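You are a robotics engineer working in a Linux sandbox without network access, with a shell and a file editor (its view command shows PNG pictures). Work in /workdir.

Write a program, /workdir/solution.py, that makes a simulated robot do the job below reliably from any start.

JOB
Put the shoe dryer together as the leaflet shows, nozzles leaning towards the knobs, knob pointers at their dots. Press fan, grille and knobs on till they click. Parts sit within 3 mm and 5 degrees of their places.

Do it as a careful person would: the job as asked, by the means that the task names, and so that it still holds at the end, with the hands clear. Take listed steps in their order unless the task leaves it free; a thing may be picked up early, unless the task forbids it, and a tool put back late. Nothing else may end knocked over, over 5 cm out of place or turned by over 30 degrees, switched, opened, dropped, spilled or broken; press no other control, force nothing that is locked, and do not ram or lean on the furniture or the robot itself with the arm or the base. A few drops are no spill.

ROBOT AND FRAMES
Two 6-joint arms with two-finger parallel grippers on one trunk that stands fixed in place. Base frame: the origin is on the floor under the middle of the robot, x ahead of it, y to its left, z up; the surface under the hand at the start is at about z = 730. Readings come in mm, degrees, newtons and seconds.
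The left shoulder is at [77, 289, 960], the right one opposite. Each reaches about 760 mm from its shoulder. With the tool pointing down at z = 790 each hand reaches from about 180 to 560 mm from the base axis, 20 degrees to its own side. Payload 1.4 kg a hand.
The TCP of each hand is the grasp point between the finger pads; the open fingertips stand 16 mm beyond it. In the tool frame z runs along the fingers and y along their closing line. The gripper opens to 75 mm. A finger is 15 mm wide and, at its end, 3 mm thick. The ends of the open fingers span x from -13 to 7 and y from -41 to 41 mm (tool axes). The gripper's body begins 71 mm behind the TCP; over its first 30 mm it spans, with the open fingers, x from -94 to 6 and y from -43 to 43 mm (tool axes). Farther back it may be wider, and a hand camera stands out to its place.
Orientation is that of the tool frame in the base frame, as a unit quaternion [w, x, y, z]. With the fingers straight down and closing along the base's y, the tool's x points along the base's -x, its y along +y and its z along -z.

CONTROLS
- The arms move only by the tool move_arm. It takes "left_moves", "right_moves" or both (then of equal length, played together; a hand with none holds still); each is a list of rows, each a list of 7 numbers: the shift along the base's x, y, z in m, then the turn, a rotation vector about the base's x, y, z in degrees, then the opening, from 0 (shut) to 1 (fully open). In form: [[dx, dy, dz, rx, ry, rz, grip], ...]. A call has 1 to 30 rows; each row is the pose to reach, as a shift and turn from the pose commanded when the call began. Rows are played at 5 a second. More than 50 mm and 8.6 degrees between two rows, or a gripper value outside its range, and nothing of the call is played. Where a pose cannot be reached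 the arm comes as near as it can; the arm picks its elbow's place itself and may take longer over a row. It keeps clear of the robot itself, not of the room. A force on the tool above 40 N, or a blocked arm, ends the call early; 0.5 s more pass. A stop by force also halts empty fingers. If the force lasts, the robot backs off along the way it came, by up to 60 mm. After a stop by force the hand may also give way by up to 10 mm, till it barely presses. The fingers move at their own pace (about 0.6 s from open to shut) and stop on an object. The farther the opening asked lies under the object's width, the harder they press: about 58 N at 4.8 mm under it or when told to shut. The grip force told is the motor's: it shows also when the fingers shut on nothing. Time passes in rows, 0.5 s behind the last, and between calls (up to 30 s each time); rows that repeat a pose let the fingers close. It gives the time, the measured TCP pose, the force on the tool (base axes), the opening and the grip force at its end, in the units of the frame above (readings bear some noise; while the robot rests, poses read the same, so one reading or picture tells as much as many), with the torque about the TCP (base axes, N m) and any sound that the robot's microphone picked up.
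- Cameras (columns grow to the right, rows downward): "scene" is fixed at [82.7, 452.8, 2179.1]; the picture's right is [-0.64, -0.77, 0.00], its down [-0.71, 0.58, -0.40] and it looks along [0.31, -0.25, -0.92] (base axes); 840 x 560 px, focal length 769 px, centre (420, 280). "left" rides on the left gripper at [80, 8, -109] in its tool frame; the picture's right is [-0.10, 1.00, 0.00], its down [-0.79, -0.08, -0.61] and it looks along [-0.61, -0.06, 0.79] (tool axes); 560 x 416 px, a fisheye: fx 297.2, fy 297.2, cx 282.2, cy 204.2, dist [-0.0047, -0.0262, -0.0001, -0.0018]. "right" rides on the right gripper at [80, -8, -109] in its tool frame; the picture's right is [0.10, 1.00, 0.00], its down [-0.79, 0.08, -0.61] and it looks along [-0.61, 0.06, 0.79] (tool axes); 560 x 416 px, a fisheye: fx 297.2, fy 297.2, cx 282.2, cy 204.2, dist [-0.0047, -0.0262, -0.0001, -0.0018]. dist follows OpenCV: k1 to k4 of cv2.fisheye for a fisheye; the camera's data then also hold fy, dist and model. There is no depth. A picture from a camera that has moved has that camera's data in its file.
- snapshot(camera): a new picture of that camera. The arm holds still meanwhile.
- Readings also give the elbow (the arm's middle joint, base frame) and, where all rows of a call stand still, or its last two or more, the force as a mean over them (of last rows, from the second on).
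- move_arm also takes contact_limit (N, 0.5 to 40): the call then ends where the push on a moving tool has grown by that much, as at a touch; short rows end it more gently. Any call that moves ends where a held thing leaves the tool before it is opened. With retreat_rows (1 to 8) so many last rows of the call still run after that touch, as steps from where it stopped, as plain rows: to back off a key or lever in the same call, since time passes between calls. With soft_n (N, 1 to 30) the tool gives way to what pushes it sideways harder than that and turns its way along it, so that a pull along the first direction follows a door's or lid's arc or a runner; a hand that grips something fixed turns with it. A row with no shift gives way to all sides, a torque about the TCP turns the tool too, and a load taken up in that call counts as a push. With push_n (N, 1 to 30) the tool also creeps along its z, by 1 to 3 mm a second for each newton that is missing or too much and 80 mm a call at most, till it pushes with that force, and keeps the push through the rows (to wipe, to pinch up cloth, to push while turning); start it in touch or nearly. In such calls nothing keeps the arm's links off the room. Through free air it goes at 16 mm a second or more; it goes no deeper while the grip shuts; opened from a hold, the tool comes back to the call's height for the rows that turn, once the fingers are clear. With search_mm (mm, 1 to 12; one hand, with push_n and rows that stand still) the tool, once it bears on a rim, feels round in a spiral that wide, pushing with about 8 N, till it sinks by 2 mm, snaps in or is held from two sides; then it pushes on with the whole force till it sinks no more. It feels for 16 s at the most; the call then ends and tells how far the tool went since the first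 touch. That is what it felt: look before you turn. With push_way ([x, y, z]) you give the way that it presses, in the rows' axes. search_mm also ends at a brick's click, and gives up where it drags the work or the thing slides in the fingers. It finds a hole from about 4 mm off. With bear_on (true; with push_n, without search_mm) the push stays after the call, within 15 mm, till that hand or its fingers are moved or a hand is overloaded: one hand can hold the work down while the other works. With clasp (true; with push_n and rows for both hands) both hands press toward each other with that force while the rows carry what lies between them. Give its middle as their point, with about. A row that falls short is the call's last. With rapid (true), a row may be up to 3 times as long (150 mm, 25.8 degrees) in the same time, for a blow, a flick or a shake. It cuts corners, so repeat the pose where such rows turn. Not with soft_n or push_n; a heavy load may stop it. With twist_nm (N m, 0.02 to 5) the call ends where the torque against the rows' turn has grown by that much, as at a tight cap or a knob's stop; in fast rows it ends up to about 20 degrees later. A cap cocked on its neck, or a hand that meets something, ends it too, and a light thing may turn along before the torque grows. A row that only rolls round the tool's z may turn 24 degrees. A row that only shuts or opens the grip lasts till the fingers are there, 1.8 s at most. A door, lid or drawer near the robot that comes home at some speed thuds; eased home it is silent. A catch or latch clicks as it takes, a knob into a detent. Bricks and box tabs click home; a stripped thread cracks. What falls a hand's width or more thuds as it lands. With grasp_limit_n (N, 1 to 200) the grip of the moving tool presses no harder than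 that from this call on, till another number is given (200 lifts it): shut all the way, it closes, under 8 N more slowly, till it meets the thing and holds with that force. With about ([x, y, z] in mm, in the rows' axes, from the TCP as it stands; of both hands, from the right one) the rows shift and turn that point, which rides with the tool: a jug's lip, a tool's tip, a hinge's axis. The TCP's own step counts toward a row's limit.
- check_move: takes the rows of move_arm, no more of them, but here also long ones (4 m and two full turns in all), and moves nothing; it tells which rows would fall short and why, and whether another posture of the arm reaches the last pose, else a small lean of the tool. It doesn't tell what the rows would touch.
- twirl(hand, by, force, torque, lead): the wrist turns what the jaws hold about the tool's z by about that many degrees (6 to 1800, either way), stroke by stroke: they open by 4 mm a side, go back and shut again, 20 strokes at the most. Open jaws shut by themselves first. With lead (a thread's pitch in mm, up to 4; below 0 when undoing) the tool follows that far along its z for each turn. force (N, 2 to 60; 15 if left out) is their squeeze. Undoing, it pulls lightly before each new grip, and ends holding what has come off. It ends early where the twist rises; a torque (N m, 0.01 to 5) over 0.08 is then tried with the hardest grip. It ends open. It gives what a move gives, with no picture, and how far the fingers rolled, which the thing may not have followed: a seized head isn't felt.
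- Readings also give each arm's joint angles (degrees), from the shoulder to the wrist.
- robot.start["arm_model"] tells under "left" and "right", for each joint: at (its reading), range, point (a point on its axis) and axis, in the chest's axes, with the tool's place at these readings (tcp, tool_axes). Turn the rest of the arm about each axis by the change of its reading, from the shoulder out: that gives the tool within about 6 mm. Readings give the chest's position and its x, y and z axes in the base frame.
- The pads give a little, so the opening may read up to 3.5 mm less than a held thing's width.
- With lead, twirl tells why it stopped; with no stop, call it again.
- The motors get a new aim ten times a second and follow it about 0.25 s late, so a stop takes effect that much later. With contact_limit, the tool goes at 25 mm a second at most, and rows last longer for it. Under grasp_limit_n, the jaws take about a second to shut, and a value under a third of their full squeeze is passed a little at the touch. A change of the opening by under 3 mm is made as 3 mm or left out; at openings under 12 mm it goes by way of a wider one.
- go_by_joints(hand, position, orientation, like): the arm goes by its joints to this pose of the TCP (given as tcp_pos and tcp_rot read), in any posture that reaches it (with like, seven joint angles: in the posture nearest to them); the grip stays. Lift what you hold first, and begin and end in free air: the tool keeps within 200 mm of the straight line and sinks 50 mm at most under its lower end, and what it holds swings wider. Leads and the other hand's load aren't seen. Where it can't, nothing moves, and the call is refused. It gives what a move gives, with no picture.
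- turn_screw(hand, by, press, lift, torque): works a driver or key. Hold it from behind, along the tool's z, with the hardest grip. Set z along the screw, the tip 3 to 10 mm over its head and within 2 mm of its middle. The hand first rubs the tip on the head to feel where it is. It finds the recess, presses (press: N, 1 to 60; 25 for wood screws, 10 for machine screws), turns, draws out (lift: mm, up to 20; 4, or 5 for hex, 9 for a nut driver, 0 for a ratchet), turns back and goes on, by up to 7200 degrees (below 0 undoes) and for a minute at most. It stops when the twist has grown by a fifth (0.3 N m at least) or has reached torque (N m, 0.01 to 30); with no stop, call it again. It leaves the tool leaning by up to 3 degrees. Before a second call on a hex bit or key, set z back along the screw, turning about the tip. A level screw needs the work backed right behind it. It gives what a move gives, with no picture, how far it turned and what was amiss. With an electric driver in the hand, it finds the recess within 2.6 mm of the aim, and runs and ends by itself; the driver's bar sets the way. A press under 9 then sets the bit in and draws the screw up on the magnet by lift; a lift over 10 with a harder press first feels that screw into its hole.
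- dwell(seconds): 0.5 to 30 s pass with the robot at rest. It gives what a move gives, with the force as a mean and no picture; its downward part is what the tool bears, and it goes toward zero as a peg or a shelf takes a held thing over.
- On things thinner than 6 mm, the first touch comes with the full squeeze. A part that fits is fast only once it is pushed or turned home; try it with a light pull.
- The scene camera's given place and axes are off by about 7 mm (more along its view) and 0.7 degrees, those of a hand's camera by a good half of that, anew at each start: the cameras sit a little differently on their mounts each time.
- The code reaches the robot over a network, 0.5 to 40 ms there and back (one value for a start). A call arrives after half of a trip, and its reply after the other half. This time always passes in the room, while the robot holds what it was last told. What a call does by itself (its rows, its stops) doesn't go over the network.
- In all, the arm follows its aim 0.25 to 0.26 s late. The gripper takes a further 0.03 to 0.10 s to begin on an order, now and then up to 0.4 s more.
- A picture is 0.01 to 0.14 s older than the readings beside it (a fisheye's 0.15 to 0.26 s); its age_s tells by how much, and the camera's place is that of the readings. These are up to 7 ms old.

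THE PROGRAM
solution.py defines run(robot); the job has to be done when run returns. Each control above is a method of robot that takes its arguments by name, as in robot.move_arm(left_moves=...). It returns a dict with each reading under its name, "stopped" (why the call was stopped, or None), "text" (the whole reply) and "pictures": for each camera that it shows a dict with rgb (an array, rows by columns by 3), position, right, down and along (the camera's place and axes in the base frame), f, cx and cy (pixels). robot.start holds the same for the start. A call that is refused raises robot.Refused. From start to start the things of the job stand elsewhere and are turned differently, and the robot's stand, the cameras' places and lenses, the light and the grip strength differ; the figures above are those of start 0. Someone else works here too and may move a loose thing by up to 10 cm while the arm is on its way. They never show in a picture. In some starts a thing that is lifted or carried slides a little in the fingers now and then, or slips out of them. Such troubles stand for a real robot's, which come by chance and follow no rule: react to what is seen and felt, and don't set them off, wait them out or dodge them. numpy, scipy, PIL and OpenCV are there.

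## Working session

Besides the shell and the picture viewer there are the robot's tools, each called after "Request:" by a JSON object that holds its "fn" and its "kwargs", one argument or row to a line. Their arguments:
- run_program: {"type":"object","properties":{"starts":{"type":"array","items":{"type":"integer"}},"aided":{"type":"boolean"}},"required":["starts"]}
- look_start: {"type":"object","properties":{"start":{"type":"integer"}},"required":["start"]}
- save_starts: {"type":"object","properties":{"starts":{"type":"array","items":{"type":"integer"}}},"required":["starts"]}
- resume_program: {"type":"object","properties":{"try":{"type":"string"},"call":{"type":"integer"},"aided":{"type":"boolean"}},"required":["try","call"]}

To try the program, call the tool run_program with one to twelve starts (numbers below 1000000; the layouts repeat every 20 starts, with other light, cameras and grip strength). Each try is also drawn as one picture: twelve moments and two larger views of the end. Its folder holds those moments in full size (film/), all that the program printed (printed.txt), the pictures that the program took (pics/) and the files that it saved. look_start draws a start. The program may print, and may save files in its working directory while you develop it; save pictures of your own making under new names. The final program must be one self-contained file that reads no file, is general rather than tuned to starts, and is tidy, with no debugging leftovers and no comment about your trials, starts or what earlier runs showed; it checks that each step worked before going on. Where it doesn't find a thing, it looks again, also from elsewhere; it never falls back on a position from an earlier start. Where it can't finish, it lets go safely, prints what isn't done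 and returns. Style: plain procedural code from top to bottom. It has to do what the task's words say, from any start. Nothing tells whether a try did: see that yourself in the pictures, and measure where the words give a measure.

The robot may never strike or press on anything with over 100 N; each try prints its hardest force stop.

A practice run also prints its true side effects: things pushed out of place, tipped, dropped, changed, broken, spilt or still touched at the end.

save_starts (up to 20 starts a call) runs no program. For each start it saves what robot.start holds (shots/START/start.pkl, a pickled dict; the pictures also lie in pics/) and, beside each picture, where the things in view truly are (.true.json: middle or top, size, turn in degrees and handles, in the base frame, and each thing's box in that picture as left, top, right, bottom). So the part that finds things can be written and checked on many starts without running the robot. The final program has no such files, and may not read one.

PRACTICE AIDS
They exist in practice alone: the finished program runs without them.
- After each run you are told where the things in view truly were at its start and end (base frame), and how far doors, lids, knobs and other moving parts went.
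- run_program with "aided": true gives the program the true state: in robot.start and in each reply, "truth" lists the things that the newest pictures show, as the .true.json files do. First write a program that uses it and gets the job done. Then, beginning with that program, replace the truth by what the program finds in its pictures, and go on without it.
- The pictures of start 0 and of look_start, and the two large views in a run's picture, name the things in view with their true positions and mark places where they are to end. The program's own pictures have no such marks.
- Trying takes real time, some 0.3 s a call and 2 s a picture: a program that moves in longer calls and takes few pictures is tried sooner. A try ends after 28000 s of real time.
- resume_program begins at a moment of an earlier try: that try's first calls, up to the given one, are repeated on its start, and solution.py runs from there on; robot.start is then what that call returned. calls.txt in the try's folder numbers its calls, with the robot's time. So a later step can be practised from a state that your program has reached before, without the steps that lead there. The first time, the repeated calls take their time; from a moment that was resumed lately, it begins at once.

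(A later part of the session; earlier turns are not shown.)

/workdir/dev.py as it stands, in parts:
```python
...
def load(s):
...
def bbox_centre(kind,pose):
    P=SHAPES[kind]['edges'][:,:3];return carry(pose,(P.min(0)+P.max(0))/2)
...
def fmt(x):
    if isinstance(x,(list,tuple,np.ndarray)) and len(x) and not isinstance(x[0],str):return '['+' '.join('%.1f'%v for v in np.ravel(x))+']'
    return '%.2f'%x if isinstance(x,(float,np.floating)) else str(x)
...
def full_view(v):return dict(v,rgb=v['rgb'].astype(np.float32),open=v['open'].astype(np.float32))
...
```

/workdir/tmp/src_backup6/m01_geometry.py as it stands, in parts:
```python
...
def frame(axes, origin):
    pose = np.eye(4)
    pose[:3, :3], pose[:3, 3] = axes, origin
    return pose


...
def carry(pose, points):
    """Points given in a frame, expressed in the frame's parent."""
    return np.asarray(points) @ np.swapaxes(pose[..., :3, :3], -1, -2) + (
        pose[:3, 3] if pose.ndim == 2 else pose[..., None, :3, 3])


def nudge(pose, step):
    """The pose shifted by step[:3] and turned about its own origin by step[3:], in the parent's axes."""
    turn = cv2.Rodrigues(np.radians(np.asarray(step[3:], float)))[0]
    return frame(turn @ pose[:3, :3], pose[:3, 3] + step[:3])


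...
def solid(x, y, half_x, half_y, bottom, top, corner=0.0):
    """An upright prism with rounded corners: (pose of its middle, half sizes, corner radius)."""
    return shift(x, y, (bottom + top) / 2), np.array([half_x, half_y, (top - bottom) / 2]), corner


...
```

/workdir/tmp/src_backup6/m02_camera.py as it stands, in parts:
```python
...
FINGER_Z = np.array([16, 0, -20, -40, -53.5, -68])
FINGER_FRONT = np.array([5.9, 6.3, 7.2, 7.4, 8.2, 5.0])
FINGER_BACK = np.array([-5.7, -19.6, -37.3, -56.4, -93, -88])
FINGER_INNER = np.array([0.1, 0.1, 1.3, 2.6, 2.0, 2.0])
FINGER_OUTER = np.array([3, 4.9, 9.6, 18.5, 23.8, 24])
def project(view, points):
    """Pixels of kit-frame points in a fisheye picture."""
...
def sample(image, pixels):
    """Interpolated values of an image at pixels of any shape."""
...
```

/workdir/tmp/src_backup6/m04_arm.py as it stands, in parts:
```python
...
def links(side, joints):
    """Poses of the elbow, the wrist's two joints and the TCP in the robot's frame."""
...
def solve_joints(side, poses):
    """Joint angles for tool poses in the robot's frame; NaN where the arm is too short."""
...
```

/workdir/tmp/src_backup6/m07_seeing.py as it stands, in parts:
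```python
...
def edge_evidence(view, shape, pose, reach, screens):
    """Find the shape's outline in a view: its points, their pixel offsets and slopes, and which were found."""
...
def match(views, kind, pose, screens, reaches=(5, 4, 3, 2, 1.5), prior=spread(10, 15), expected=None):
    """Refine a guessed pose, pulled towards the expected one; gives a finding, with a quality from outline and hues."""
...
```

```bash
cd /workdir; cat t55.py; cat > t57.py <<'E'
from dev import *
# commanded pose reconstruct; joint error at blocked events
for f in sorted(glob.glob('runs/02[1-7]_*/log.pkl')):
    L=pickle.load(open(f,'rb'))['log'][:1500]
    def pose(r,h):
        w,x,y,z=r[h+'_tcp_rot'];return frame(Rotation.from_quat([x,y,z,w]).as_matrix(),r[h+'_tcp_pos'])
    cmd={h:pose(L[0][2],h) for h in SIDES};worst=[]
    for i,(n,k,r) in enumerate(L):
        if n!='move_arm':continue
        h='left' if 'left_moves' in k else 'right';row=np.array(k[h+'_moves'][-1]);new=nudge(cmd[h],np.r_[row[:3]*1000,row[3:6]])
        if r['stopped']:
            if 'block' in r['stopped']:print(f.split('/')[1],i,'BLOCK cmd-before',gap(pose(L[i-1][2],h) if h+'_tcp_rot' in L[i-1][2] else cmd[h],cmd[h]),'new',gap(pose(r,h),new),solve_joints(SIDES[h],new)-solve_joints(SIDES[h],pose(r,h)),r[h+'_ft_force'])
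            cmd[h]=pose(r,h)
        else:
            cmd[h]=new;e=gap(pose(r,h),new)
            if r[h+'_ft_force'][2]>12:worst.append((norm(e[:3]),norm(e[3:]),i,r[h+'_ft_force'][2],*(solve_joints(SIDES[h],new)-solve_joints(SIDES[h],pose(r,h)))))
    if worst:print(f.split('/')[1],'max ok',np.array(max(worst)))
E
python3 t57.py
```

```text
"""t55.py run a b : tool pose, width, force per call"""
from dev import *
run=glob.glob(f'runs/{sys.argv[1]}*')[0]
w=pickle.load(open(run+'/world.pkl','rb'));L=pickle.load(open(run+'/log.pkl','rb'))['log']
for i in range(int(sys.argv[2]),int(sys.argv[3])):
    n,kw,r=L[i]
    if n=='snapshot':print(i,'snap',kw['camera']);continue
    note_readings(w,r);a=w['arms'][0 if 'left_moves' in kw else 1];rows=np.array(kw[a['name']+'_moves']);T=tool_pose(a,a['joints'])
    print(i,a['name'][0],len(rows),'cmd',fmt(rows[-1,:3]*1000),'tcp',fmt(T[:3,3]),'z',np.round(T[:3,2],2),'w',a['width'],'F',fmt(a['force']),r['stopped'] or '',re.findall('heard: (.*)',r['text']) or '')
025_start0 282 BLOCK cmd-before [-71.26  53.05 -89.37  13.04  16.9    0.54] new [ -88.11   66.29 -105.99   15.88   20.62    0.61] [ 0.13  9.08  5.43 11.45 -1.92  0.06] [0.3, -0.3, 2.8]
025_start0 max ok [126.01  21.35 281.    20.1    0.03   7.76   4.04   9.48  -1.65  -0.02]
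025_start10 631 BLOCK cmd-before [0. 0. 0. 0. 0. 0.] new [ -5.55  15.91 -41.47   0.76  -0.93   2.67] [ 2.61  4.69  0.97 -6.85  0.17 -0.  ] [1.1, 0.4, 0.1]
025_start10 638 BLOCK cmd-before [0. 0. 0. 0. 0. 0.] new [-17.16  14.17   4.24  -2.41  -3.76   6.35] [ 5.57 -0.29  1.96 -1.23  4.5  -0.14] [0.9, 0.0, 0.0]
025_start10 639 BLOCK cmd-before [0. 0. 0. 0. 0. 0.] new [  43.22   29.57    0.96    7.17   -4.37 -132.  ] [-25.05  28.52 -54.54  30.75 -36.22 103.26] [-0.5, 0.7, -0.1]
025_start10 max ok [105.05  18.88 167.    17.5   -0.11   5.86   3.8    7.99   7.    -0.27]
025_start12 300 BLOCK cmd-before [-79.4  -39.74 -95.06 -10.38  19.25  -0.85] new [ -97.41  -48.39 -111.91  -12.47   23.     -1.06] [ 0.19  9.33  5.04 11.62  2.32  0.54] [-0.9, -1.0, 1.8]
025_start12 527 BLOCK cmd-before [0. 0. 0. 0. 0. 0.] new [-179.4   -14.19   11.      8.01   14.03   13.07] [ 18.68 -25.97  18.49  10.96 -13.8    9.82] [-1.8, -2.4, -1.6]
025_start12 max ok [130.08  21.88 299.    17.7    0.13   8.11   3.51  10.12   1.88   0.37]
025_start4 max ok [ 90.25  14.41 185.    21.3    0.09   7.25   3.41   1.52   7.69  -0.38]
027_start41 max ok [ 94.94  15.14 108.    18.     0.06   6.4    3.18   5.34  -2.51  -0.04]
027_start42 max ok [ 72.03  10.6  219.    21.1    0.     6.43   3.57   0.52   1.19  -0.07]
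027_start43 117 BLOCK cmd-before [-65.72 -41.71 -72.15  -9.42  15.24   0.75] new [-85.79 -53.19 -89.65 -11.79  19.66   1.15] [ 0.11  6.41  4.29 12.15 -2.3   0.05] [-3.2, -1.5, 2.5]
027_start43 129 BLOCK cmd-before [-59.94 -39.34 -65.14  -8.56  13.85   0.5 ] new [-79.71 -52.12 -82.95 -10.99  18.59   1.  ] [-0.22  5.59  4.28 11.62 -2.42 -0.06] [-0.8, -0.5, 0.4]
027_start43 142 BLOCK cmd-before [-76.54 -50.14 -79.83 -10.83  17.26   0.5 ] new [-97.14 -62.77 -95.93 -13.34  22.03   0.82] [-0.04  6.84  5.07 13.8  -2.33  0.21] [-0.7, -0.6, 2.8]
027_start43 max ok [131.39  22.05 219.    19.8    0.11   7.78   5.39   8.55   3.18   0.4 ]
027_start47 141 BLOCK cmd-before [-58.79 -58.98 -85.5  -13.74  14.54   1.34] new [ -77.41  -71.48 -105.32  -16.45   18.79    1.99] [ 0.14  7.83  4.23 12.63 -4.15 -0.05] [-0.9, -1.0, -0.3]
027_start47 153 BLOCK cmd-before [-56.94 -59.58 -81.47 -13.05  13.68   1.09] new [ -74.16  -73.68 -101.19  -15.89   18.15    1.58] [-0.27  6.78  5.33 11.73 -3.98 -0.08] [-0.8, 0.8, 1.8]
027_start47 max ok [119.35  20.05 140.    15.3   -0.05   6.29   3.2   10.31  -2.64  -0.22]
027_start48 max ok [ 87.05  14.42 243.    20.9   -0.09   6.83   3.38  -1.08 -11.14  -0.22]
027_start49 max ok [ 91.86  14.92 221.    20.7    0.02   6.84   3.59   4.5    0.81  -0.26]
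```

```bash
cd /workdir; cat > t58.py <<'E'
from dev import *
rows=[]
for f in sorted(glob.glob('runs/027_*/log.pkl')):
    L=pickle.load(open(f,'rb'))['log'][:1300]
    def pose(r,h):
        w,x,y,z=r[h+'_tcp_rot'];return frame(Rotation.from_quat([x,y,z,w]).as_matrix(),r[h+'_tcp_pos'])
    cmd={h:pose(L[0][2],h) for h in SIDES};last={h:np.zeros(6) for h in SIDES};eprev={h:np.zeros(6) for h in SIDES};qprev={h:solve_joints(SIDES[h],cmd[h]) for h in SIDES}
    for i,(n,k,r) in enumerate(L):
        if n!='move_arm':continue
        h='left' if 'left_moves' in k else 'right';R=np.array(k[h+'_moves'])
        P=np.array([cmd[h]]+[nudge(cmd[h],np.r_[row[:3]*1000,row[3:6]]) for row in R]);Q=solve_joints(SIDES[h],P)
        s0=last[h].copy();s=s0.copy()
        for d in np.diff(Q,axis=0):s=np.clip(s+np.nan_to_num(d),-SLACK,SLACK)
        q=solve_joints(SIDES[h],pose(r,h));e=Q[-1]-q
        if r['stopped']:cmd[h]=pose(r,h);s=0*s;e=0*e
        else:
            cmd[h]=P[-1]
            rows.append(dict(run=f[5:16],i=i,n=len(R),h=h,e=e,e0=eprev[h],s=s,s0=s0,q=q,dq=Q[-1]-Q[0],F=norm(r[h+'_ft_force']),after=L[i-1][0],w=r[h+'_gripper_width'],next=len(list(L[i+1][1].values())[0]) if i+1<len(L) and L[i+1][0]=='move_arm' else 0,q0=qprev[h],g=R[-1,6]*75))
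        last[h]=s;eprev[h]=e;qprev[h]=q
pickle.dump(rows,open('tmp/t58.pkl','wb'))
A=[r for r in rows if r['after']=='snapshot' and r['next']==5 and 3<r['n']<9 and r['F']<6 and abs(r['g']-r['w'])<2]
print(len(A))
de=np.array([r['e']-r['e0'] for r in A]);ds=np.array([r['s']-r['s0'] for r in A])
print('de rms',de.std(0),'resid',(de-ds).std(0),'slope',(de*ds).sum(0)/(ds*ds).sum(0))
def side(r,d):
    T=links(SIDES[r['h']],r['q'])[-1];T2=links(SIDES[r['h']],r['q']+d)[-1];return (inv(T)@T2)[:3,3]
E1=np.array([side(r,d) for r,d in zip(A,de)]);E2=np.array([side(r,d) for r,d in zip(A,de-ds)])
print('tool err pct 50/90/99',np.percentile(abs(E1),[50,90,99],0),np.percentile(abs(E2),[50,90,99],0))
B=[r for r in rows if r['F']<4 and r['n']>5 and np.isfinite(r['e']).all()]
e=np.array([r['e'] for r in B]);s=np.array([r['s'] for r in B]);print('abs e',e.mean(0),e.std(0),(e-s).std(0),(e*s).sum(0)/(s*s).sum(0))
F=np.array([r['F'] for r in rows if r['n']==5 and r['next'] in (2,5,3)]);print(np.percentile(F,[50,90,95,99]))
E
python3 t58.py
```

```text
120
de rms [0.24 0.36 0.43 0.46 0.28 0.32] resid [0.24 0.31 0.53 0.44 0.22 0.34] slope [0.52 0.68 0.33 0.61 0.85 0.44]
tool err pct 50/90/99 [[1.07 0.73 0.87]
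 [3.15 2.64 2.59]
 [4.85 4.17 4.05]] [[1.09 1.15 1.1 ]
 [4.35 4.19 2.67]
 [6.45 6.39 4.29]]
abs e [ 0.04 -0.09 -0.21  0.18  0.04  0.06] [0.46 0.64 0.94 0.77 0.57 0.63] [0.47 0.51 0.95 0.77 0.53 0.61] [0.42 0.86 0.47 0.53 1.16 0.68]
[1.92 5.53 6.29 7.81]
```

```bash
cd /workdir; cat > t59.py <<'E'
from dev import *
out=[]
for f in sorted(glob.glob('runs/02[4-7]_*/log.pkl')):
    L=pickle.load(open(f,'rb'))['log'][:1300];run=0
    for i,(n,k,r) in enumerate(L):
        if n!='move_arm':run=0;continue
        h='left' if 'left_moves' in k else 'right';R=np.array(k[h+'_moves'])
        if len(R)==5 and np.allclose(R[0],R[1]):
            run+=1;F=np.array(r.get(h+'_mean force',r[h+'_ft_force']));out.append(norm(F))
            if norm(F)>5.5:print(f[5:16],i,run,F,r[h+'_gripper_width'],R[-1,:3]*1000)
        else:run=0
print(len(out),np.percentile(out,[50,90,99]))
E
python3 t59.py
```

```text
025_start0/ 120 4 [-7.7  2.3  1.1] 50.7 [-0.85  0.02 -0.2 ]
025_start0/ 176 4 [-5.1 -3.6 -0.1] 14.0 [2.25 0.62 2.17]
025_start0/ 201 1 [ 0.4  1.9 10.2] 30.4 [ 0.22 -3.91 -9.31]
025_start0/ 202 2 [ 0.2  2.2 15.7] 30.4 [-6.08 -1.21 -7.61]
025_start0/ 203 3 [-0.1  1.  15.9] 30.0 [-5.88 -0.71 -7.11]
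025_start0/ 204 4 [-0.9  0.8 11. ] 30.0 [0.32 1.89 1.99]
025_start0/ 230 3 [0.4 1.9 6.1] 32.4 [-0.87  0.83 -0.74]
025_start10 111 2 [-4.   1.9  6.9] 14.5 [-3.95  1.24 -9.12]
025_start10 112 3 [-3.  -0.2  5.1] 14.5 [-4.45 -0.26 -7.82]
025_start10 193 3 [-5.2 -3.9 -0.4] 14.3 [-1.   -0.51 -1.01]
025_start10 441 4 [-5.6 -0.4  0.2] 50.5 [ 1.47 -0.26  2.12]
025_start10 469 3 [-5.4 -1.   0.7] 51.1 [-0.96 -0.41 -1.26]
025_start10 714 4 [-2.8  5.5  0.9] 27.1 [ 0.91 -0.36  1.84]
025_start10 854 2 [ 3.  -5.4 -0.4] 51.1 [-0.82  0.97  0.44]
025_start10 868 1 [-1.7  3.9  5. ] 35.1 [-1.24  4.17 -3.92]
025_start10 869 2 [-0.2  2.5  5. ] 35.1 [-1.44  4.07 -3.42]
025_start10 870 3 [ 0.  -0.5  6.5] 35.1 [-1.64  3.67 -3.42]
025_start10 871 4 [-0.3  0.9  7.8] 35.1 [-1.54  2.97 -3.52]
025_start10 1173 1 [-6.3 -1.1  0.6] 57.3 [ 5.1   6.56 -5.37]
025_start12 236 4 [-3.1 -4.3  3.2] 32.5 [-0.24 -0.49 -1.49]
025_start12 275 2 [-5.4 -1.2 -0.5] 20.6 [ 0.16 -0.85  1.05]
025_start12 319 1 [-5.6  1.7  0.5] 34.9 [ 0.74 -0.57 -4.66]
025_start12 395 3 [-6.2 -0.8 -0.2] 34.9 [0.59 0.7  2.87]
025_start12 420 1 [-3.4 -4.4  1.3] 38.9 [-2.7   3.65 -7.57]
025_start12 430 3 [-4.6 -4.4 -0.5] 23.9 [-1.34  2.04 -0.75]
025_start12 431 4 [-4.9 -2.9  0.4] 23.9 [ 0.76 -2.06  0.25]
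025_start12 433 1 [5.4 3.2 0.4] 23.9 [1.22 1.55 3.69]
025_start12 473 1 [-5.  -2.8 -0.4] 23.7 [-1.61  0.24 -2.5 ]
025_start12 588 1 [-6.5 -0.8  0.1] 27.5 [0.69 0.05 3.47]
025_start12 682 2 [-5.2 -2.1 -2.3] 35.3 [-0.91 -0.56  0.34]
025_start12 979 2 [-2.5  5.5  2. ] 35.3 [-0.01  0.35  1.01]
025_start12 1204 2 [-5.9  1.4  1. ] 44.9 [-0.13  1.37  0.03]
025_start12 1290 3 [-6.8  0.1  1.4] 72.0 [ 1.34 -0.39 -0.79]
025_start4/ 134 4 [-4.6 -4.1 -1.1] 14.4 [ 0.43 -1.33 -0.24]
025_start4/ 136 1 [-3.7 -4.3 -0.2] 14.4 [ 0.24 -0.05  0.49]
025_start4/ 207 3 [-6.3  4.1 -1.4] 10.9 [-0.4   0.93 -0.64]
025_start4/ 237 1 [-4.6  3.3  0.4] 34.9 [ 1.29 -0.49 -2.77]
025_start4/ 695 3 [4.6 4.3 2. ] 22.1 [-0.34  0.15 -2.92]
025_start4/ 700 3 [3.8 4.1 0.7] 22.1 [-0.23 -0.59 -2.97]
025_start4/ 751 1 [-1.  -5.1 -2.5] 39.0 [ 0.56  1.01 -0.33]
027_start41 99 1 [-3.9 -5.   0.5] 14.4 [-2.18  0.1  -0.76]
027_start41 133 1 [-4.8 -4.7 -1.4] 14.3 [0.3  1.6  2.85]
027_start41 243 4 [-4.4  3.9 -1. ] 35.0 [-0.01  1.1  -0.81]
027_start41 246 2 [-6.1  3.3  0. ] 35.0 [-2.31 -2.86 -0.71]
027_start41 248 4 [-5.8  3.5 -0.9] 35.0 [-0.01  1.33 -3.71]
027_start41 506 2 [-5.6 -0.8 -0.6] 42.1 [-0.62 -1.09 -0.89]
027_start41 522 2 [-3.4  4.1 -1.8] 27.4 [ 0.6   0.04 -0.56]
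027_start41 587 3 [ 4.3 -5.6  1. ] 35.2 [-0.93  0.61 -1.11]
027_start41 619 1 [-5.1 -2.6 -0.2] 36.6 [-0.12 -1.49 -0.23]
027_start41 716 1 [-3.5 -3.  -3.4] 38.9 [0.58 0.32 0.6 ]
027_start42 298 1 [-5.1  4.  -1.5] 34.6 [ 2.08  1.09 -5.1 ]
027_start42 301 1 [-5.   3.9 -1.4] 34.6 [-1.18 -0.38 -0.49]
027_start42 334 4 [ 4.4 -4.3  0.2] 34.6 [-0.6   0.07  1.74]
027_start42 359 1 [-5.1  3.5 -0.7] 34.6 [ 4.    1.57 -5.19]
027_start42 565 3 [-5.5  2.6  0.9] 51.1 [2.25 0.29 1.1 ]
027_start42 566 4 [-6.1  1.8  0.5] 51.1 [-0.85  1.39 -1.1 ]
027_start42 574 2 [-1.6  6.   3.4] 34.6 [-2.82  3.52 -7.36]
027_start42 575 3 [ 0.9 -0.3  6.6] 34.6 [-1.72  4.82 -6.46]
027_start42 576 4 [-0.7  2.9  6.6] 34.6 [-1.42  4.52 -6.46]
027_start42 578 1 [ 0.9 -0.2  6.3] 34.6 [-1.41  4.56  3.56]
027_start42 579 2 [-0.8 -0.8  6.8] 34.6 [-0.81  2.46  3.16]
027_start42 580 3 [ 0.8 -1.4  5.7] 34.6 [-1.21 -0.74  3.66]
027_start43 165 1 [-5.3 -3.1 -0.6] 14.5 [-0.23  1.94 -7.52]
027_start43 199 3 [-4.8  3.9 -0.3] 20.7 [-0.41 -1.36  1.29]
027_start43 238 1 [-5.2  2.4 -0.9] 35.0 [ 0.08  0.25 -6.84]
027_start43 267 4 [-5.4  3.  -0.4] 35.0 [-0.16  0.51  0.43]
027_start43 272 4 [ 5.1 -2.7  0.2] 35.0 [ 0.32  0.07 -1.38]
027_start43 372 3 [-5.  -3.1 -0.2] 23.7 [-0.42  1.11 -1.24]
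027_start43 395 1 [ 6.5 -2.4 -1.4] 50.8 [ 6.18 -1.08 -6.64]
027_start43 431 2 [-5.2 -2.2  0.6] 42.1 [-1.72 -1.92 -0.85]
027_start47 168 1 [-0.7  0.4  6.9] 29.5 [ 5.67 -5.36 -7.02]
027_start47 169 2 [-2.4  2.3 14.8] 29.5 [-10.23  -0.96  -9.02]
027_start47 170 3 [-2.7  2.4 19.1] 29.5 [-10.04  -0.56  -8.12]
027_start47 171 4 [-5.4  3.3 25.5] 29.5 [-9.74 -0.86 -7.42]
027_start47 227 2 [-3.8 -5.   0.2] 14.3 [-0.68  0.12 -0.38]
027_start47 246 4 [-0.1 -2.7  6.8] 33.0 [-1.54  2.11 -0.62]
027_start47 630 1 [-5.6  6.9 14.5] 38.5 [ 0.19 -5.35 -9.45]
027_start47 631 2 [-9.8 10.1 21.3] 38.3 [-2.61 -2.35 -8.45]
027_start47 632 3 [-10.2  13.4  26.9] 38.1 [-2.91 -1.45 -8.05]
027_start47 633 4 [-10.6  11.6  30.7] 38.1 [-3.31  0.15 -7.75]
027_start47 849 1 [-4.8 -4.2  0. ] 36.3 [ 0.95  8.58 -0.03]
027_start48 182 1 [-5.3 -4.8  0. ] 14.6 [ 3.58  2.05 -2.47]
027_start48 183 2 [-4.1 -5.  -0.6] 14.6 [-0.72 -0.85 -7.87]
027_start48 185 1 [-3.5 -5.4 -0.2] 14.6 [ 0.1  -0.91 -0.51]
027_start48 464 4 [-3.2  4.7  0.7] 27.4 [ 0.51 -0.34  0.28]
027_start48 715 4 [ 2.1 -5.7  0.3] 57.3 [ 0.89 -2.72  3.29]
027_start48 788 2 [2.1 5.4 1. ] 38.9 [0.16 0.28 1.81]
027_start48 789 3 [2.  5.  1.2] 38.9 [-1.64 -0.52 -2.69]
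027_start48 793 2 [1.7 6.5 1.6] 38.9 [-0.65 -0.25 -0.05]
027_start48 810 4 [-1.2 -5.5 -1.1] 38.9 [-0.62 -0.29 -1.12]
027_start48 813 2 [2.4 6.4 0.1] 38.9 [ 0.64 -0.36  1.14]
027_start49 131 2 [-5.   2.7 -0.5] 14.6 [-1.34 -2.11 -2.59]
027_start49 166 2 [-4.2 -5.4  0.6] 14.6 [-0.63 -1.54 -0.59]
027_start49 245 2 [-6.1  0.   0. ] 34.9 [-1.29 -0.67 -2.13]
027_start49 271 3 [ 5.7 -1.1  1.1] 34.7 [-0.82  0.5   0.61]
027_start49 635 3 [-7.7 -2.2  0. ] 51.1 [-0.68  1.47 -2.24]
2047 [1.43 4.4  7.07]
```

```bash
cd /workdir; grep -h "^load " runs/027_start4[12389]/notes.txt runs/025*/notes.txt | python3 -c "
import sys,re
for l in sys.stdin:
    m=re.match(r'load (.*?) \[(.*?)\] ([\d.-]+) ([\d.-]+)',l)
    if float(m[3])<0.27:print(l.strip()[:150])
"; grep -h "^load " runs/027_start4[12389]/notes.txt runs/025*/notes.txt | wc -l; grep -n -B3 -A40 "^load long duct.* 0.08 " runs/027_start42/notes.txt | grep -v stroke | cut -c1-170 | head -50; cat tv.py
```

```text
load nozzle [0.3 -0.8 -0.0 2.5 -0.1 1.5] 0.26 0.36  True ERR[2.6 -0.1 -0.7] tilt 3/2 #82
load nozzle [0.5 0.7 0.4 -0.3 -0.2 0.1] 0.24 0.33  True ERR[2.2 0.6 -0.7] tilt 0/4 #83
load nozzle [0.8 -1.1 0.8 -0.0 0.0 -0.0] 0.15 0.18  True ERR[-1.9 0.0 -1.5] tilt 90/89 #87
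load nozzle [0.7 -1.2 0.8 -0.0 0.2 -0.1] 0.15 0.14  False ERR[-2.5 -0.5 -1.0] tilt 90/89 #88
load nozzle [-1.0 -1.2 -0.7 0.1 -0.1 0.0] 0.13 0.16  True ERR[0.5 1.4 0.1] tilt 86/86 #91
load nozzle [-0.7 -1.7 -1.0 -0.2 -0.1 -0.3] 0.22 0.27  True ERR[-1.6 0.0 0.9] tilt 1/2 #92
load nozzle [0.0 -0.2 0.0 0.0 -0.1 -0.0] 0.19 0.27  False ERR[-2.7 -2.6 0.6] tilt 0/3 #121
load nozzle [-0.1 -0.5 -0.0 0.0 -0.0 -0.0] 0.26 0.33  False ERR[-2.1 -3.1 1.5] tilt 0/3 #127
load nozzle [-0.1 -0.0 -0.1 0.0 0.0 -0.0] 0.26 0.33  False ERR[-1.1 -3.6 1.3] tilt 0/4 #129
load nozzle [-0.2 -0.2 -0.3 0.1 -0.1 0.1] 0.23 0.27  True ERR[-1.9 -0.7 -0.1] tilt 0/2 #147
load long duct [-0.9 -1.1 -0.6 0.0 0.2 -0.0] 0.08 0.11  True ERR[-26.8 -0.6 -8.7] tilt 0/47 #93
load long duct [-0.8 -1.1 -0.5 0.0 0.2 -0.0] 0.09 0.14  True ERR[-26.3 -0.7 -8.1] tilt 1/48 #94
load timer knob [-0.0 -0.0 0.0 0.0 0.0 -0.0] 0.00 0.04  True ERR[-2.3 3.0 0.1] tilt 34/38 #36
load timer knob [0.3 0.5 0.2 -0.1 0.0 0.1] 0.02 0.07  False ERR[-4.8 1.3 1.7] tilt 35/38 #37
load heat knob [0.4 0.2 0.3 -0.0 0.0 0.0] 0.26 0.42  True ERR[0.1 0.1 -0.9] tilt 0/1 #36
load nozzle [0.4 0.4 0.2 0.0 -0.1 0.0] 0.25 0.26  False ERR[0.0 0.3 0.6] tilt 70/69 #93
load nozzle [0.3 0.1 0.0 0.0 0.0 -0.0] 0.26 0.33  True ERR[-1.5 -0.1 0.9] tilt 35/36 #102
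load nozzle [-0.6 0.1 -0.5 -0.1 -0.4 -0.0] 0.20 0.20  True ERR[0.3 0.8 -0.3] tilt 58/58 #114
load nozzle [0.2 0.0 0.2 0.0 0.1 -0.1] 0.25 0.27  True ERR[-2.4 0.6 -0.4] tilt 1/3 #118
load nozzle [0.4 0.0 0.2 -0.0 -0.0 -0.1] 0.25 0.26  True ERR[-2.7 -0.5 -0.5] tilt 0/3 #119
load long duct [-0.2 -0.5 -0.2 0.0] 0.12 0.13 slip 0.42 [-0.0 0.0 -3.4 10.0] SLIPPED False ERR[-6.2 -9.6 4.1] tilt 89/91 #7
load fan wheel [-2.5 0.1 -1.3 -0.1] 0.16 0.16 slip 0.23 [-6.8 0.7 -0.3 -7.1]  True ERR[-3.0 -0.7 1.9] tilt 1/24 #5
load fan wheel [0.0 -0.1 -0.1 0.1] 0.24 0.24 slip 0.30 [-5.0 0.1 2.0 -7.7]  True ERR[-0.4 0.1 0.9] tilt 1/23 #6
load fan wheel [0.0 -0.1 -0.0 0.0] 0.25 0.26 slip 0.28 [-4.7 -0.1 1.9 -7.7]  True ERR[-0.4 -0.9 1.7] tilt 0/24 #7
load cartridge [-0.8 0.2 -0.5 -0.0] 0.22 0.31 slip 0.54 [-7.8 0.0 -2.4 -9.5] SLIPPED True ERR[0.1 0.6 -2.0] tilt 1/0 #21
load timer knob [-0.1 -0.3 -0.1 0.0] 0.26 0.41 slip 0.60 [0.3 -0.0 -0.5 0.6] SLIPPED True ERR[0.5 0.5 -0.9] tilt 0/1 #43
load nozzle [2.2 -0.4 1.8 0.2] 0.13 0.18 slip 0.34 [-7.4 0.1 -7.5 17.2] SLIPPED True ERR[0.1 2.1 -1.4] tilt 70/69 #109
load nozzle [1.6 -0.3 0.5 -0.2] 0.22 0.23 slip 0.35 [0.8 0.0 -2.3 -1.4]  False ERR[-1.2 1.6 -1.3] tilt 70/70 #124
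load nozzle [0.5 -0.3 0.0 0.0] 0.21 0.28 slip 0.36 [5.8 0.5 2.4 5.3]  True ERR[-0.3 -0.9 0.5] tilt 1/2 #125
load nozzle [0.1 -0.1 -0.1 0.1] 0.26 0.33 slip 0.40 [1.9 0.5 -0.3 2.2]  False ERR[-0.9 -0.4 1.1] tilt 0/1 #126
load nozzle [-0.2 0.6 -0.1 0.0] 0.23 0.28 slip 0.37 [2.9 0.4 1.5 3.6]  False ERR[0.6 0.8 -1.3] tilt 69/69 #142
load nozzle [0.2 -0.4 -0.5 0.3] 0.25 0.31 slip 0.43 [5.3 -0.2 3.4 6.0]  True ERR[-0.0 0.8 2.5] tilt 0/1 #143
load nozzle [1.6 1.5 0.7 0.1] 0.17 0.18 slip 0.35 [-5.0 1.6 2.2 4.9] SLIPPED False ERR[-6.9 -4.7 0.6] tilt 6/5 #158
load nozzle [-0.1 -0.5 0.3 0.2] 0.24 0.29 slip 0.36 [3.5 -0.5 3.4 4.2]  True ERR[1.1 -3.9 -0.9] tilt 68/69 #172
load nozzle [0.0 0.2 -0.1 -0.0] 0.23 0.30 slip 0.33 [2.5 0.1 2.3 3.1]  False ERR[-0.1 1.4 3.3] tilt 1/2 #173
load nozzle [-0.0 -0.1 -0.0 -0.0] 0.24 0.31 slip 0.33 [4.8 -0.1 3.2 4.8]  False ERR[-1.1 3.4 3.5] tilt 0/1 #174
load nozzle [1.6 -0.5 0.7 -0.3] 0.21 0.22 slip 0.32 [1.0 -0.1 -1.8 -1.2]  False ERR[1.3 0.5 -1.4] tilt 69/69 #184
load nozzle [-0.1 -0.0 -0.4 0.2] 0.22 0.32 slip 0.36 [0.1 0.0 -0.9 -0.2]  False ERR[2.2 1.4 0.5] tilt 1/1 #191
load nozzle [0.6 -0.9 0.4 0.1] 0.21 0.23 slip 0.27 [0.5 -0.9 0.2 -1.9]  True ERR[-2.0 1.8 -0.4] tilt 87/87 #210
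load nozzle [-0.3 0.1 -0.3 0.1] 0.24 0.26 slip 0.33 [2.3 1.0 -4.6 -1.5]  True ERR[-2.7 -0.3 -0.2] tilt 0/4 #211
load nozzle [-0.6 -0.2 -0.6 -0.1] 0.26 0.28 slip 0.36 [3.3 0.9 -5.3 -1.0]  True ERR[-3.1 -0.9 -0.1] tilt 1/3 #212
load heat knob [-0.0 -0.3 0.0 -0.0] 0.17 0.31 slip 0.34 [-1.8 -0.3 -1.7 -0.5]  True ERR[0.9 -1.3 -1.7] tilt 101/89 #26
load heat knob [1.0 0.5 0.7 0.1] 0.15 0.31 slip 0.43 [0.2 0.4 2.0 3.1]  False ERR[0.4 0.5 1.1] tilt 90/87 #40
load timer knob [0.2 0.1 0.1 0.0] 0.24 0.42 slip 0.42 [0.1 0.1 0.3 -0.1]  True ERR[0.1 -0.9 -0.9] tilt 0/1 #50
load long duct [-0.4 0.8 -0.3 -0.3] 0.26 0.42 slip 0.54 [1.9 1.4 6.4 -6.3]  False ERR[2.3 0.0 4.4] tilt 97/92 #59
load nozzle [-0.1 -0.5 -0.4 0.1] 0.21 0.31 slip 0.37 [0.1 -0.7 -3.2 -0.9]  True ERR[-2.9 -1.3 1.2] tilt 0/2 #92
load nozzle [-0.4 -0.5 -0.4 0.0] 0.22 0.31 slip 0.39 [0.2 -0.2 -2.2 -0.5]  True ERR[-2.3 -1.9 1.6] tilt 0/1 #93
639
325-check long duct [0.1 -0.2 -0.5 0.3 -0.3 0.2] 0.51 0.64 ERR[0.9 0.7 0.5] tilt 90/90 #91
326-shut long duct 35.30 35.60 [0.8 -0.5 0.0] [0.1 0.4 0.8]
327-load long duct [-0.4 0.8 -0.2 0.0 0.2 -0.1] 0.39 0.45  True ERR[0.4 2.8 1.2] tilt 90/90 #92
328:load long duct [-0.9 -1.1 -0.6 0.0 0.2 -0.0] 0.08 0.11  True ERR[-26.8 -0.6 -8.7] tilt 0/47 #93
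329-load long duct [-0.8 -1.1 -0.5 0.0 0.2 -0.0] 0.09 0.14  True ERR[-26.3 -0.7 -8.1] tilt 1/48 #94
330-landed long duct [-6.3 5.7 -15.6 1.6 2.3 -0.1] [0.3 0.0 2.3]
331-seat long duct [-0.2 -0.0 1.1 0.1 0.5 -0.1] 0.08 -0.02 rivals [0.2 0.3 0.3 0.3 0.5 0.1] ERR[-4.7 -7.2 20.6] tilt 1/90 #95
332-seat long duct [1.2 2.0 2.7 1.4 -0.9 -0.2] 0.05 -0.16 rivals [-1.3 -1.2 -1.1 -1.5 -1.6 -1.5] ERR[-4.6 -6.2 22.2] tilt 2/90 #96
333-seat long duct [0.3 4.1 -0.1 2.4 -1.1 -0.1] 0.08 -0.12 rivals [-1.2 -1.9 -1.8 -1.5 -2.0 -2.2] ERR[-5.7 -5.0 19.3] tilt 3/90 #97
334-closer long duct [-0.6 -2.1 102.0 127.2 -120.5 -5.4] -0.01 7 ERR[-8.5 -4.7 18.5] tilt 177/90 #98
335-closer long duct [-1.3 -2.0 101.8 128.4 -122.3 -2.1] -0.10 9 ERR[-6.5 -4.7 18.1] tilt 179/90 #99
336-found long duct [300.1 108.0 -25.7] -0.26 0.47
337-closer long duct [1.5 0.5 0.3 88.0 -50.1 -23.0] 0.42 6 ERR[253.7 7.1 -52.5] tilt 98/0 #100
338-closer long duct [2.0 0.6 0.4 89.3 -50.6 -18.1] 0.33 8 ERR[255.7 9.3 -49.4] tilt 94/0 #101
"""tv.py run idx... : tiles of recorded fits (and raw crops with -r, full with -f)"""
from dev import *
run=glob.glob(f'runs/{sys.argv[1]}*')[0] if '/' not in sys.argv[1] else sys.argv[1];T=pickle.load(open(run+'/tiles.pkl','rb'));ims=[];lab=[]
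size=int(([a[2:] for a in sys.argv if a.startswith('-s')]+[330])[0]);cols=int(([a[2:] for a in sys.argv if a.startswith('-c')]+[4])[0])
for i in [int(a) for a in sys.argv[2:] if a[0]!='-']:
    tag,kind,pose,v=T[i];v=full_view(v)
    if '-f' in sys.argv:ims.append(bgr(v));lab.append(i);continue
    ims.append(tile2(v,kind,pose,size));lab.append(f'{i} {tag}')
    if '-r' in sys.argv:
        al=project(v,carry(pose,SHAPES[kind]['inside']));c=np.clip((al.max(0)+al.min(0))/2,0,[559,415]);w=int(min((al.max(0)-al.min(0)).max(),300)*.65)+5
        ims.append(cv2.resize(cv2.getRectSubPix(bgr(v),(2*w,2*w),(float(c[0]),float(c[1]))),(size,size),interpolation=cv2.INTER_CUBIC));lab.append('')
mont(ims,cols,'tmp/v.png',labels=lab)
```

```bash
cd /workdir; python3 tv.py runs/027_start42 92 93 95 96 97 99 -f -c3
```

```text
(no output)
```

View /workdir/tmp/v.png

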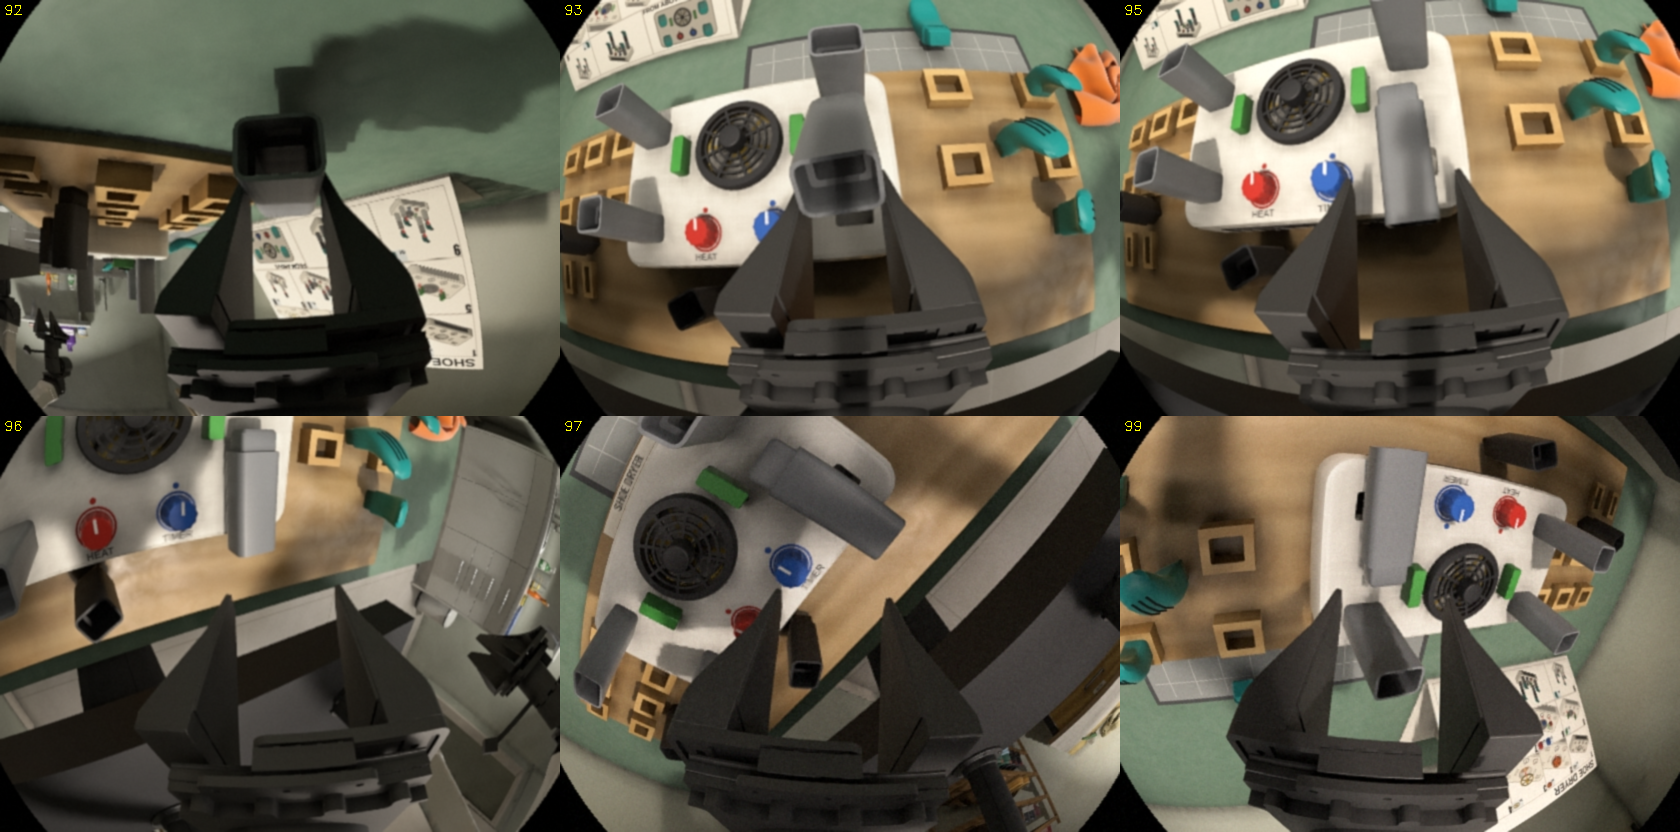

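```bash
cd /workdir; cat src/m02_camera.py | sed -n 1,101p | grep -n -A22 "^FINGER_Z\|^def open_area"; cat > t60.py <<'E'
from dev import *
def fingers(width):
    out=[]
    for a,b in zip(FINGER_Z,FINGER_Z[1:]):
        for z0,z1 in zip(np.linspace(a,b,4),np.linspace(a,b,4)[1:]):
            f,bk,i,o=(np.interp(-(z0+z1)/2,-FINGER_Z,s) for s in (FINGER_FRONT,FINGER_BACK,FINGER_INNER,FINGER_OUTER))
            out+=[solid((f+bk)/2,s*(width/2+(i+o)/2),(f-bk)/2,(o-i)/2,z1,z0) for s in (1,-1)]
    return out
for run in sorted(glob.glob('runs/027_*/tiles.pkl')):
    T=pickle.load(open(run,'rb'));last=None
    for i,(tag,kind,pose,v) in enumerate(T):
        if tag=='load' and kind=='nozzle' and 'truth' in v and abs(pose[2,2])>0.95 and pose[2,3]>60:
            v=full_view(v);tool=v['load'][0];h=inv(tool)@pose;g=inv(h)
            ev=edge_evidence(v,SHAPES[kind],pose,1.5,[]);loc=carry(inv(pose),ev[0])
            pts=carry(pose,SHAPES[kind]['inside']);vis=sample(v['open'],project(v,pts))>0.5
            e=bbox_centre(kind,pose)-v['truth']['c']
            print(run[5:16],i,'tcp',fmt(g[:3,3]),'z',np.round(g[:3,2],1),'y',np.round(g[:3,1],1),'n',len(loc),'found',ev[3].sum(),'low',(loc[:,2]<25).sum(),'vis %.2f'%vis.mean(),'err',fmt(e),v['truth']['tilt'])
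    del T
E
python3 t60.py | awk 'NR%2==0'
```

```text
3:FINGER_Z = np.array([16, 0, -20, -40, -53.5, -68])
4-FINGER_FRONT = np.array([5.9, 6.3, 7.2, 7.4, 8.2, 5.0])
5-FINGER_BACK = np.array([-5.7, -19.6, -37.3, -56.4, -93, -88])
6-FINGER_INNER = np.array([0.1, 0.1, 1.3, 2.6, 2.0, 2.0])
7-FINGER_OUTER = np.array([3, 4.9, 9.6, 18.5, 23.8, 24])
8-
9-
10-def project(view, points):
11-    """Pixels of kit-frame points in a fisheye picture."""
12-    local = (points - view['pose'][:3, 3]) @ view['pose'][:3, :3]
13-    off_axis = np.hypot(local[..., X], local[..., Y]) + 1e-9
14-    angle = np.arctan2(off_axis, local[..., Z])
15-    k, square = view['dist'], np.minimum(angle, 1.3) ** 2
16-    scale = angle * (1 + square * (k[0] + square * (k[1] + square * (k[2] + square * k[3])))) / off_axis
17-    return view['centre'] + view['focal'] * local[..., :2] * scale[..., None]
18-
19-
20-def sample(image, pixels):
21-    """Interpolated values of an image at pixels of any shape."""
22-    flat = pixels.reshape(-1, 2).astype(np.float32)
23-    width = min(max(len(flat), 1), 4096)
24-    grid = np.resize(flat, (-(-max(len(flat), 1) // width), width, 2))
25-    values = cv2.remap(image, grid, None, cv2.INTER_LINEAR)
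--
34:def open_area(view, tool, width):
35-    """An image that is 1 where the picture shows the room, and 0 on the gripper and at the lens's rim."""
36-    height, columns = view['rgb'].shape[:2]
37-    covered = np.zeros((height, columns), np.uint8)
38-    for side in (1, -1):
39-        corners = np.array([[[x[k], side * (width / 2 + y[k]), FINGER_Z[k]] for x in (FINGER_FRONT, FINGER_BACK)
40-                             for y in (FINGER_INNER, FINGER_OUTER)] for k in range(len(FINGER_Z))])
41-        for k in range(len(corners) - 1):
42-            fill_hull(covered, project(view, carry(tool, corners[k:k + 2].reshape(-1, 3))))
43-    plate = [[x, y, z] for x in (-94, -40, 8) for y in (-50, -25, 0, 25, 50) for z in (-53, -84)]
44-    fill_hull(covered, project(view, carry(tool, plate)))
45-    covered[int(0.84 * height):] = 1
46-    covered = cv2.dilate(covered, np.ones((9, 9), np.uint8))
47-    rows, cols = np.indices(covered.shape)
48-    covered[np.hypot(cols - view['centre'][0], rows - view['centre'][1]) > 0.98 * view['focal'][0]] = 1
49-    covered[:3], covered[:, :3], covered[:, -3:] = 1, 1, 1
50-    return (1 - covered).astype(np.float32)
51-
52-
53-def finger_edges(width):
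54-    """Rows of (point, tangent) on the open fingers' outline; the picture gets darker to the tangent's right."""
55-    z, rows = np.arange(14, -31, -2.0), []
56-    for side in (1, -1):
027_start41 93 tcp [-22.9 4.7 71.7] z [ 0.4 -0.8 -0.5] y [-0.7  0.  -0.7] n 56 found 35 low 19 vis 0.62 err [-1.9 0.2 1.8] 2
027_start41 99 tcp [-10.3 -0.3 64.6] z [ 0.6 -0.  -0.8] y [ 0.  1. -0.] n 63 found 52 low 41 vis 0.86 err [-1.6 -0.1 -0.3] 1
027_start41 104 tcp [-21.9 -6.0 71.0] z [ 0.4  0.8 -0.4] y [-0.7  0.  -0.7] n 104 found 82 low 51 vis 0.98 err [-1.4 -0.1 0.1] 1
027_start41 121 tcp [0.8 -16.6 12.0] z [ 0.   0.9 -0.4] y [-1. -0. -0.] n 27 found 15 low 25 vis 0.43 err [-2.7 -2.6 0.6] 3
027_start41 123 tcp [1.2 -16.6 12.0] z [-0.   0.9 -0.4] y [-1. -0. -0.] n 28 found 21 low 25 vis 0.45 err [-3.2 -2.3 0.7] 3
027_start41 125 tcp [0.7 -16.6 12.0] z [-0.   0.9 -0.4] y [-1. -0. -0.] n 27 found 19 low 25 vis 0.43 err [-2.7 -3.2 1.1] 3
027_start41 127 tcp [0.7 -16.6 12.1] z [-0.   0.9 -0.4] y [-1. -0.  0.] n 26 found 17 low 25 vis 0.43 err [-2.1 -3.1 1.5] 3
027_start41 129 tcp [0.3 -16.7 12.2] z [-0.   0.9 -0.4] y [-1. -0.  0.] n 27 found 18 low 26 vis 0.41 err [-1.1 -3.6 1.3] 4
027_start41 131 tcp [0.4 -16.7 12.7] z [-0.   0.9 -0.5] y [-1. -0.  0.] n 27 found 25 low 26 vis 0.41 err [-0.8 -3.6 2.9] 5
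027_start41 133 tcp [0.2 -16.7 12.7] z [-0.   0.9 -0.5] y [-1. -0.  0.] n 26 found 19 low 25 vis 0.41 err [-0.7 -3.8 2.6] 5
027_start41 135 tcp [0.4 -16.6 12.4] z [-0.   0.9 -0.5] y [-1. -0.  0.] n 27 found 16 low 26 vis 0.41 err [-0.2 -5.5 2.4] 7
027_start41 137 tcp [0.4 -16.7 13.0] z [-0.   0.9 -0.5] y [-1. -0.  0.] n 27 found 21 low 26 vis 0.41 err [-0.2 -4.9 2.3] 6
027_start41 139 tcp [0.5 -16.6 13.0] z [-0.   0.9 -0.5] y [-1. -0.  0.] n 27 found 19 low 26 vis 0.41 err [0.0 -4.8 3.0] 7
027_start41 141 tcp [0.5 -16.7 13.3] z [-0.   0.9 -0.5] y [-1. -0.  0.] n 27 found 25 low 26 vis 0.41 err [-1.3 -3.3 2.8] 5
027_start41 148 tcp [-23.9 -5.5 72.7] z [ 0.4  0.8 -0.5] y [0.7 0.  0.7] n 57 found 38 low 20 vis 0.62 err [-2.3 -0.6 0.5] 2
027_start48 100 tcp [-13.2 -1.2 67.4] z [ 0.6 -0.  -0.8] y [-0.  1. -0.] n 64 found 57 low 43 vis 0.88 err [0.4 -0.1 -0.1] 2
027_start48 107 tcp [-10.5 0.7 64.4] z [ 0.5  0.  -0.9] y [0. 1. 0.] n 60 found 48 low 39 vis 0.79 err [-1.4 0.8 -0.3] 0
027_start48 112 tcp [-11.5 -0.6 64.7] z [ 0.4  0.  -0.9] y [ 0. -1. -0.] n 39 found 38 low 12 vis 0.82 err [-1.2 -1.0 1.4] 1
027_start48 114 tcp [-11.5 -0.6 64.6] z [ 0.4  0.  -0.9] y [ 0. -1. -0.] n 39 found 38 low 12 vis 0.82 err [-1.1 -0.8 1.0] 1
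027_start48 120 tcp [-22.6 0.8 76.9] z [ 0.3  0.  -1. ] y [-0.  1.  0.] n 69 found 56 low 41 vis 0.93 err [-1.5 0.2 0.9] 0
027_start49 119 tcp [-21.2 5.6 74.0] z [ 0.4 -0.8 -0.5] y [-0.7  0.  -0.7] n 51 found 22 low 23 vis 0.70 err [-2.7 -0.5 -0.5] 3
027_start49 125 tcp [-15.1 0.9 57.7] z [ 0.8  0.  -0.7] y [0. 1. 0.] n 55 found 40 low 44 vis 0.84 err [-1.9 0.4 1.6] 1
027_start49 130 tcp [-24.2 -3.5 72.2] z [ 0.6  0.5 -0.6] y [-0.7  0.  -0.7] n 109 found 67 low 51 vis 0.95 err [-2.2 -1.2 1.3] 1
027_start49 135 tcp [-10.7 0.4 65.8] z [ 0.5  0.  -0.9] y [0. 1. 0.] n 61 found 44 low 39 vis 0.79 err [-1.3 0.3 -0.0] 1
```

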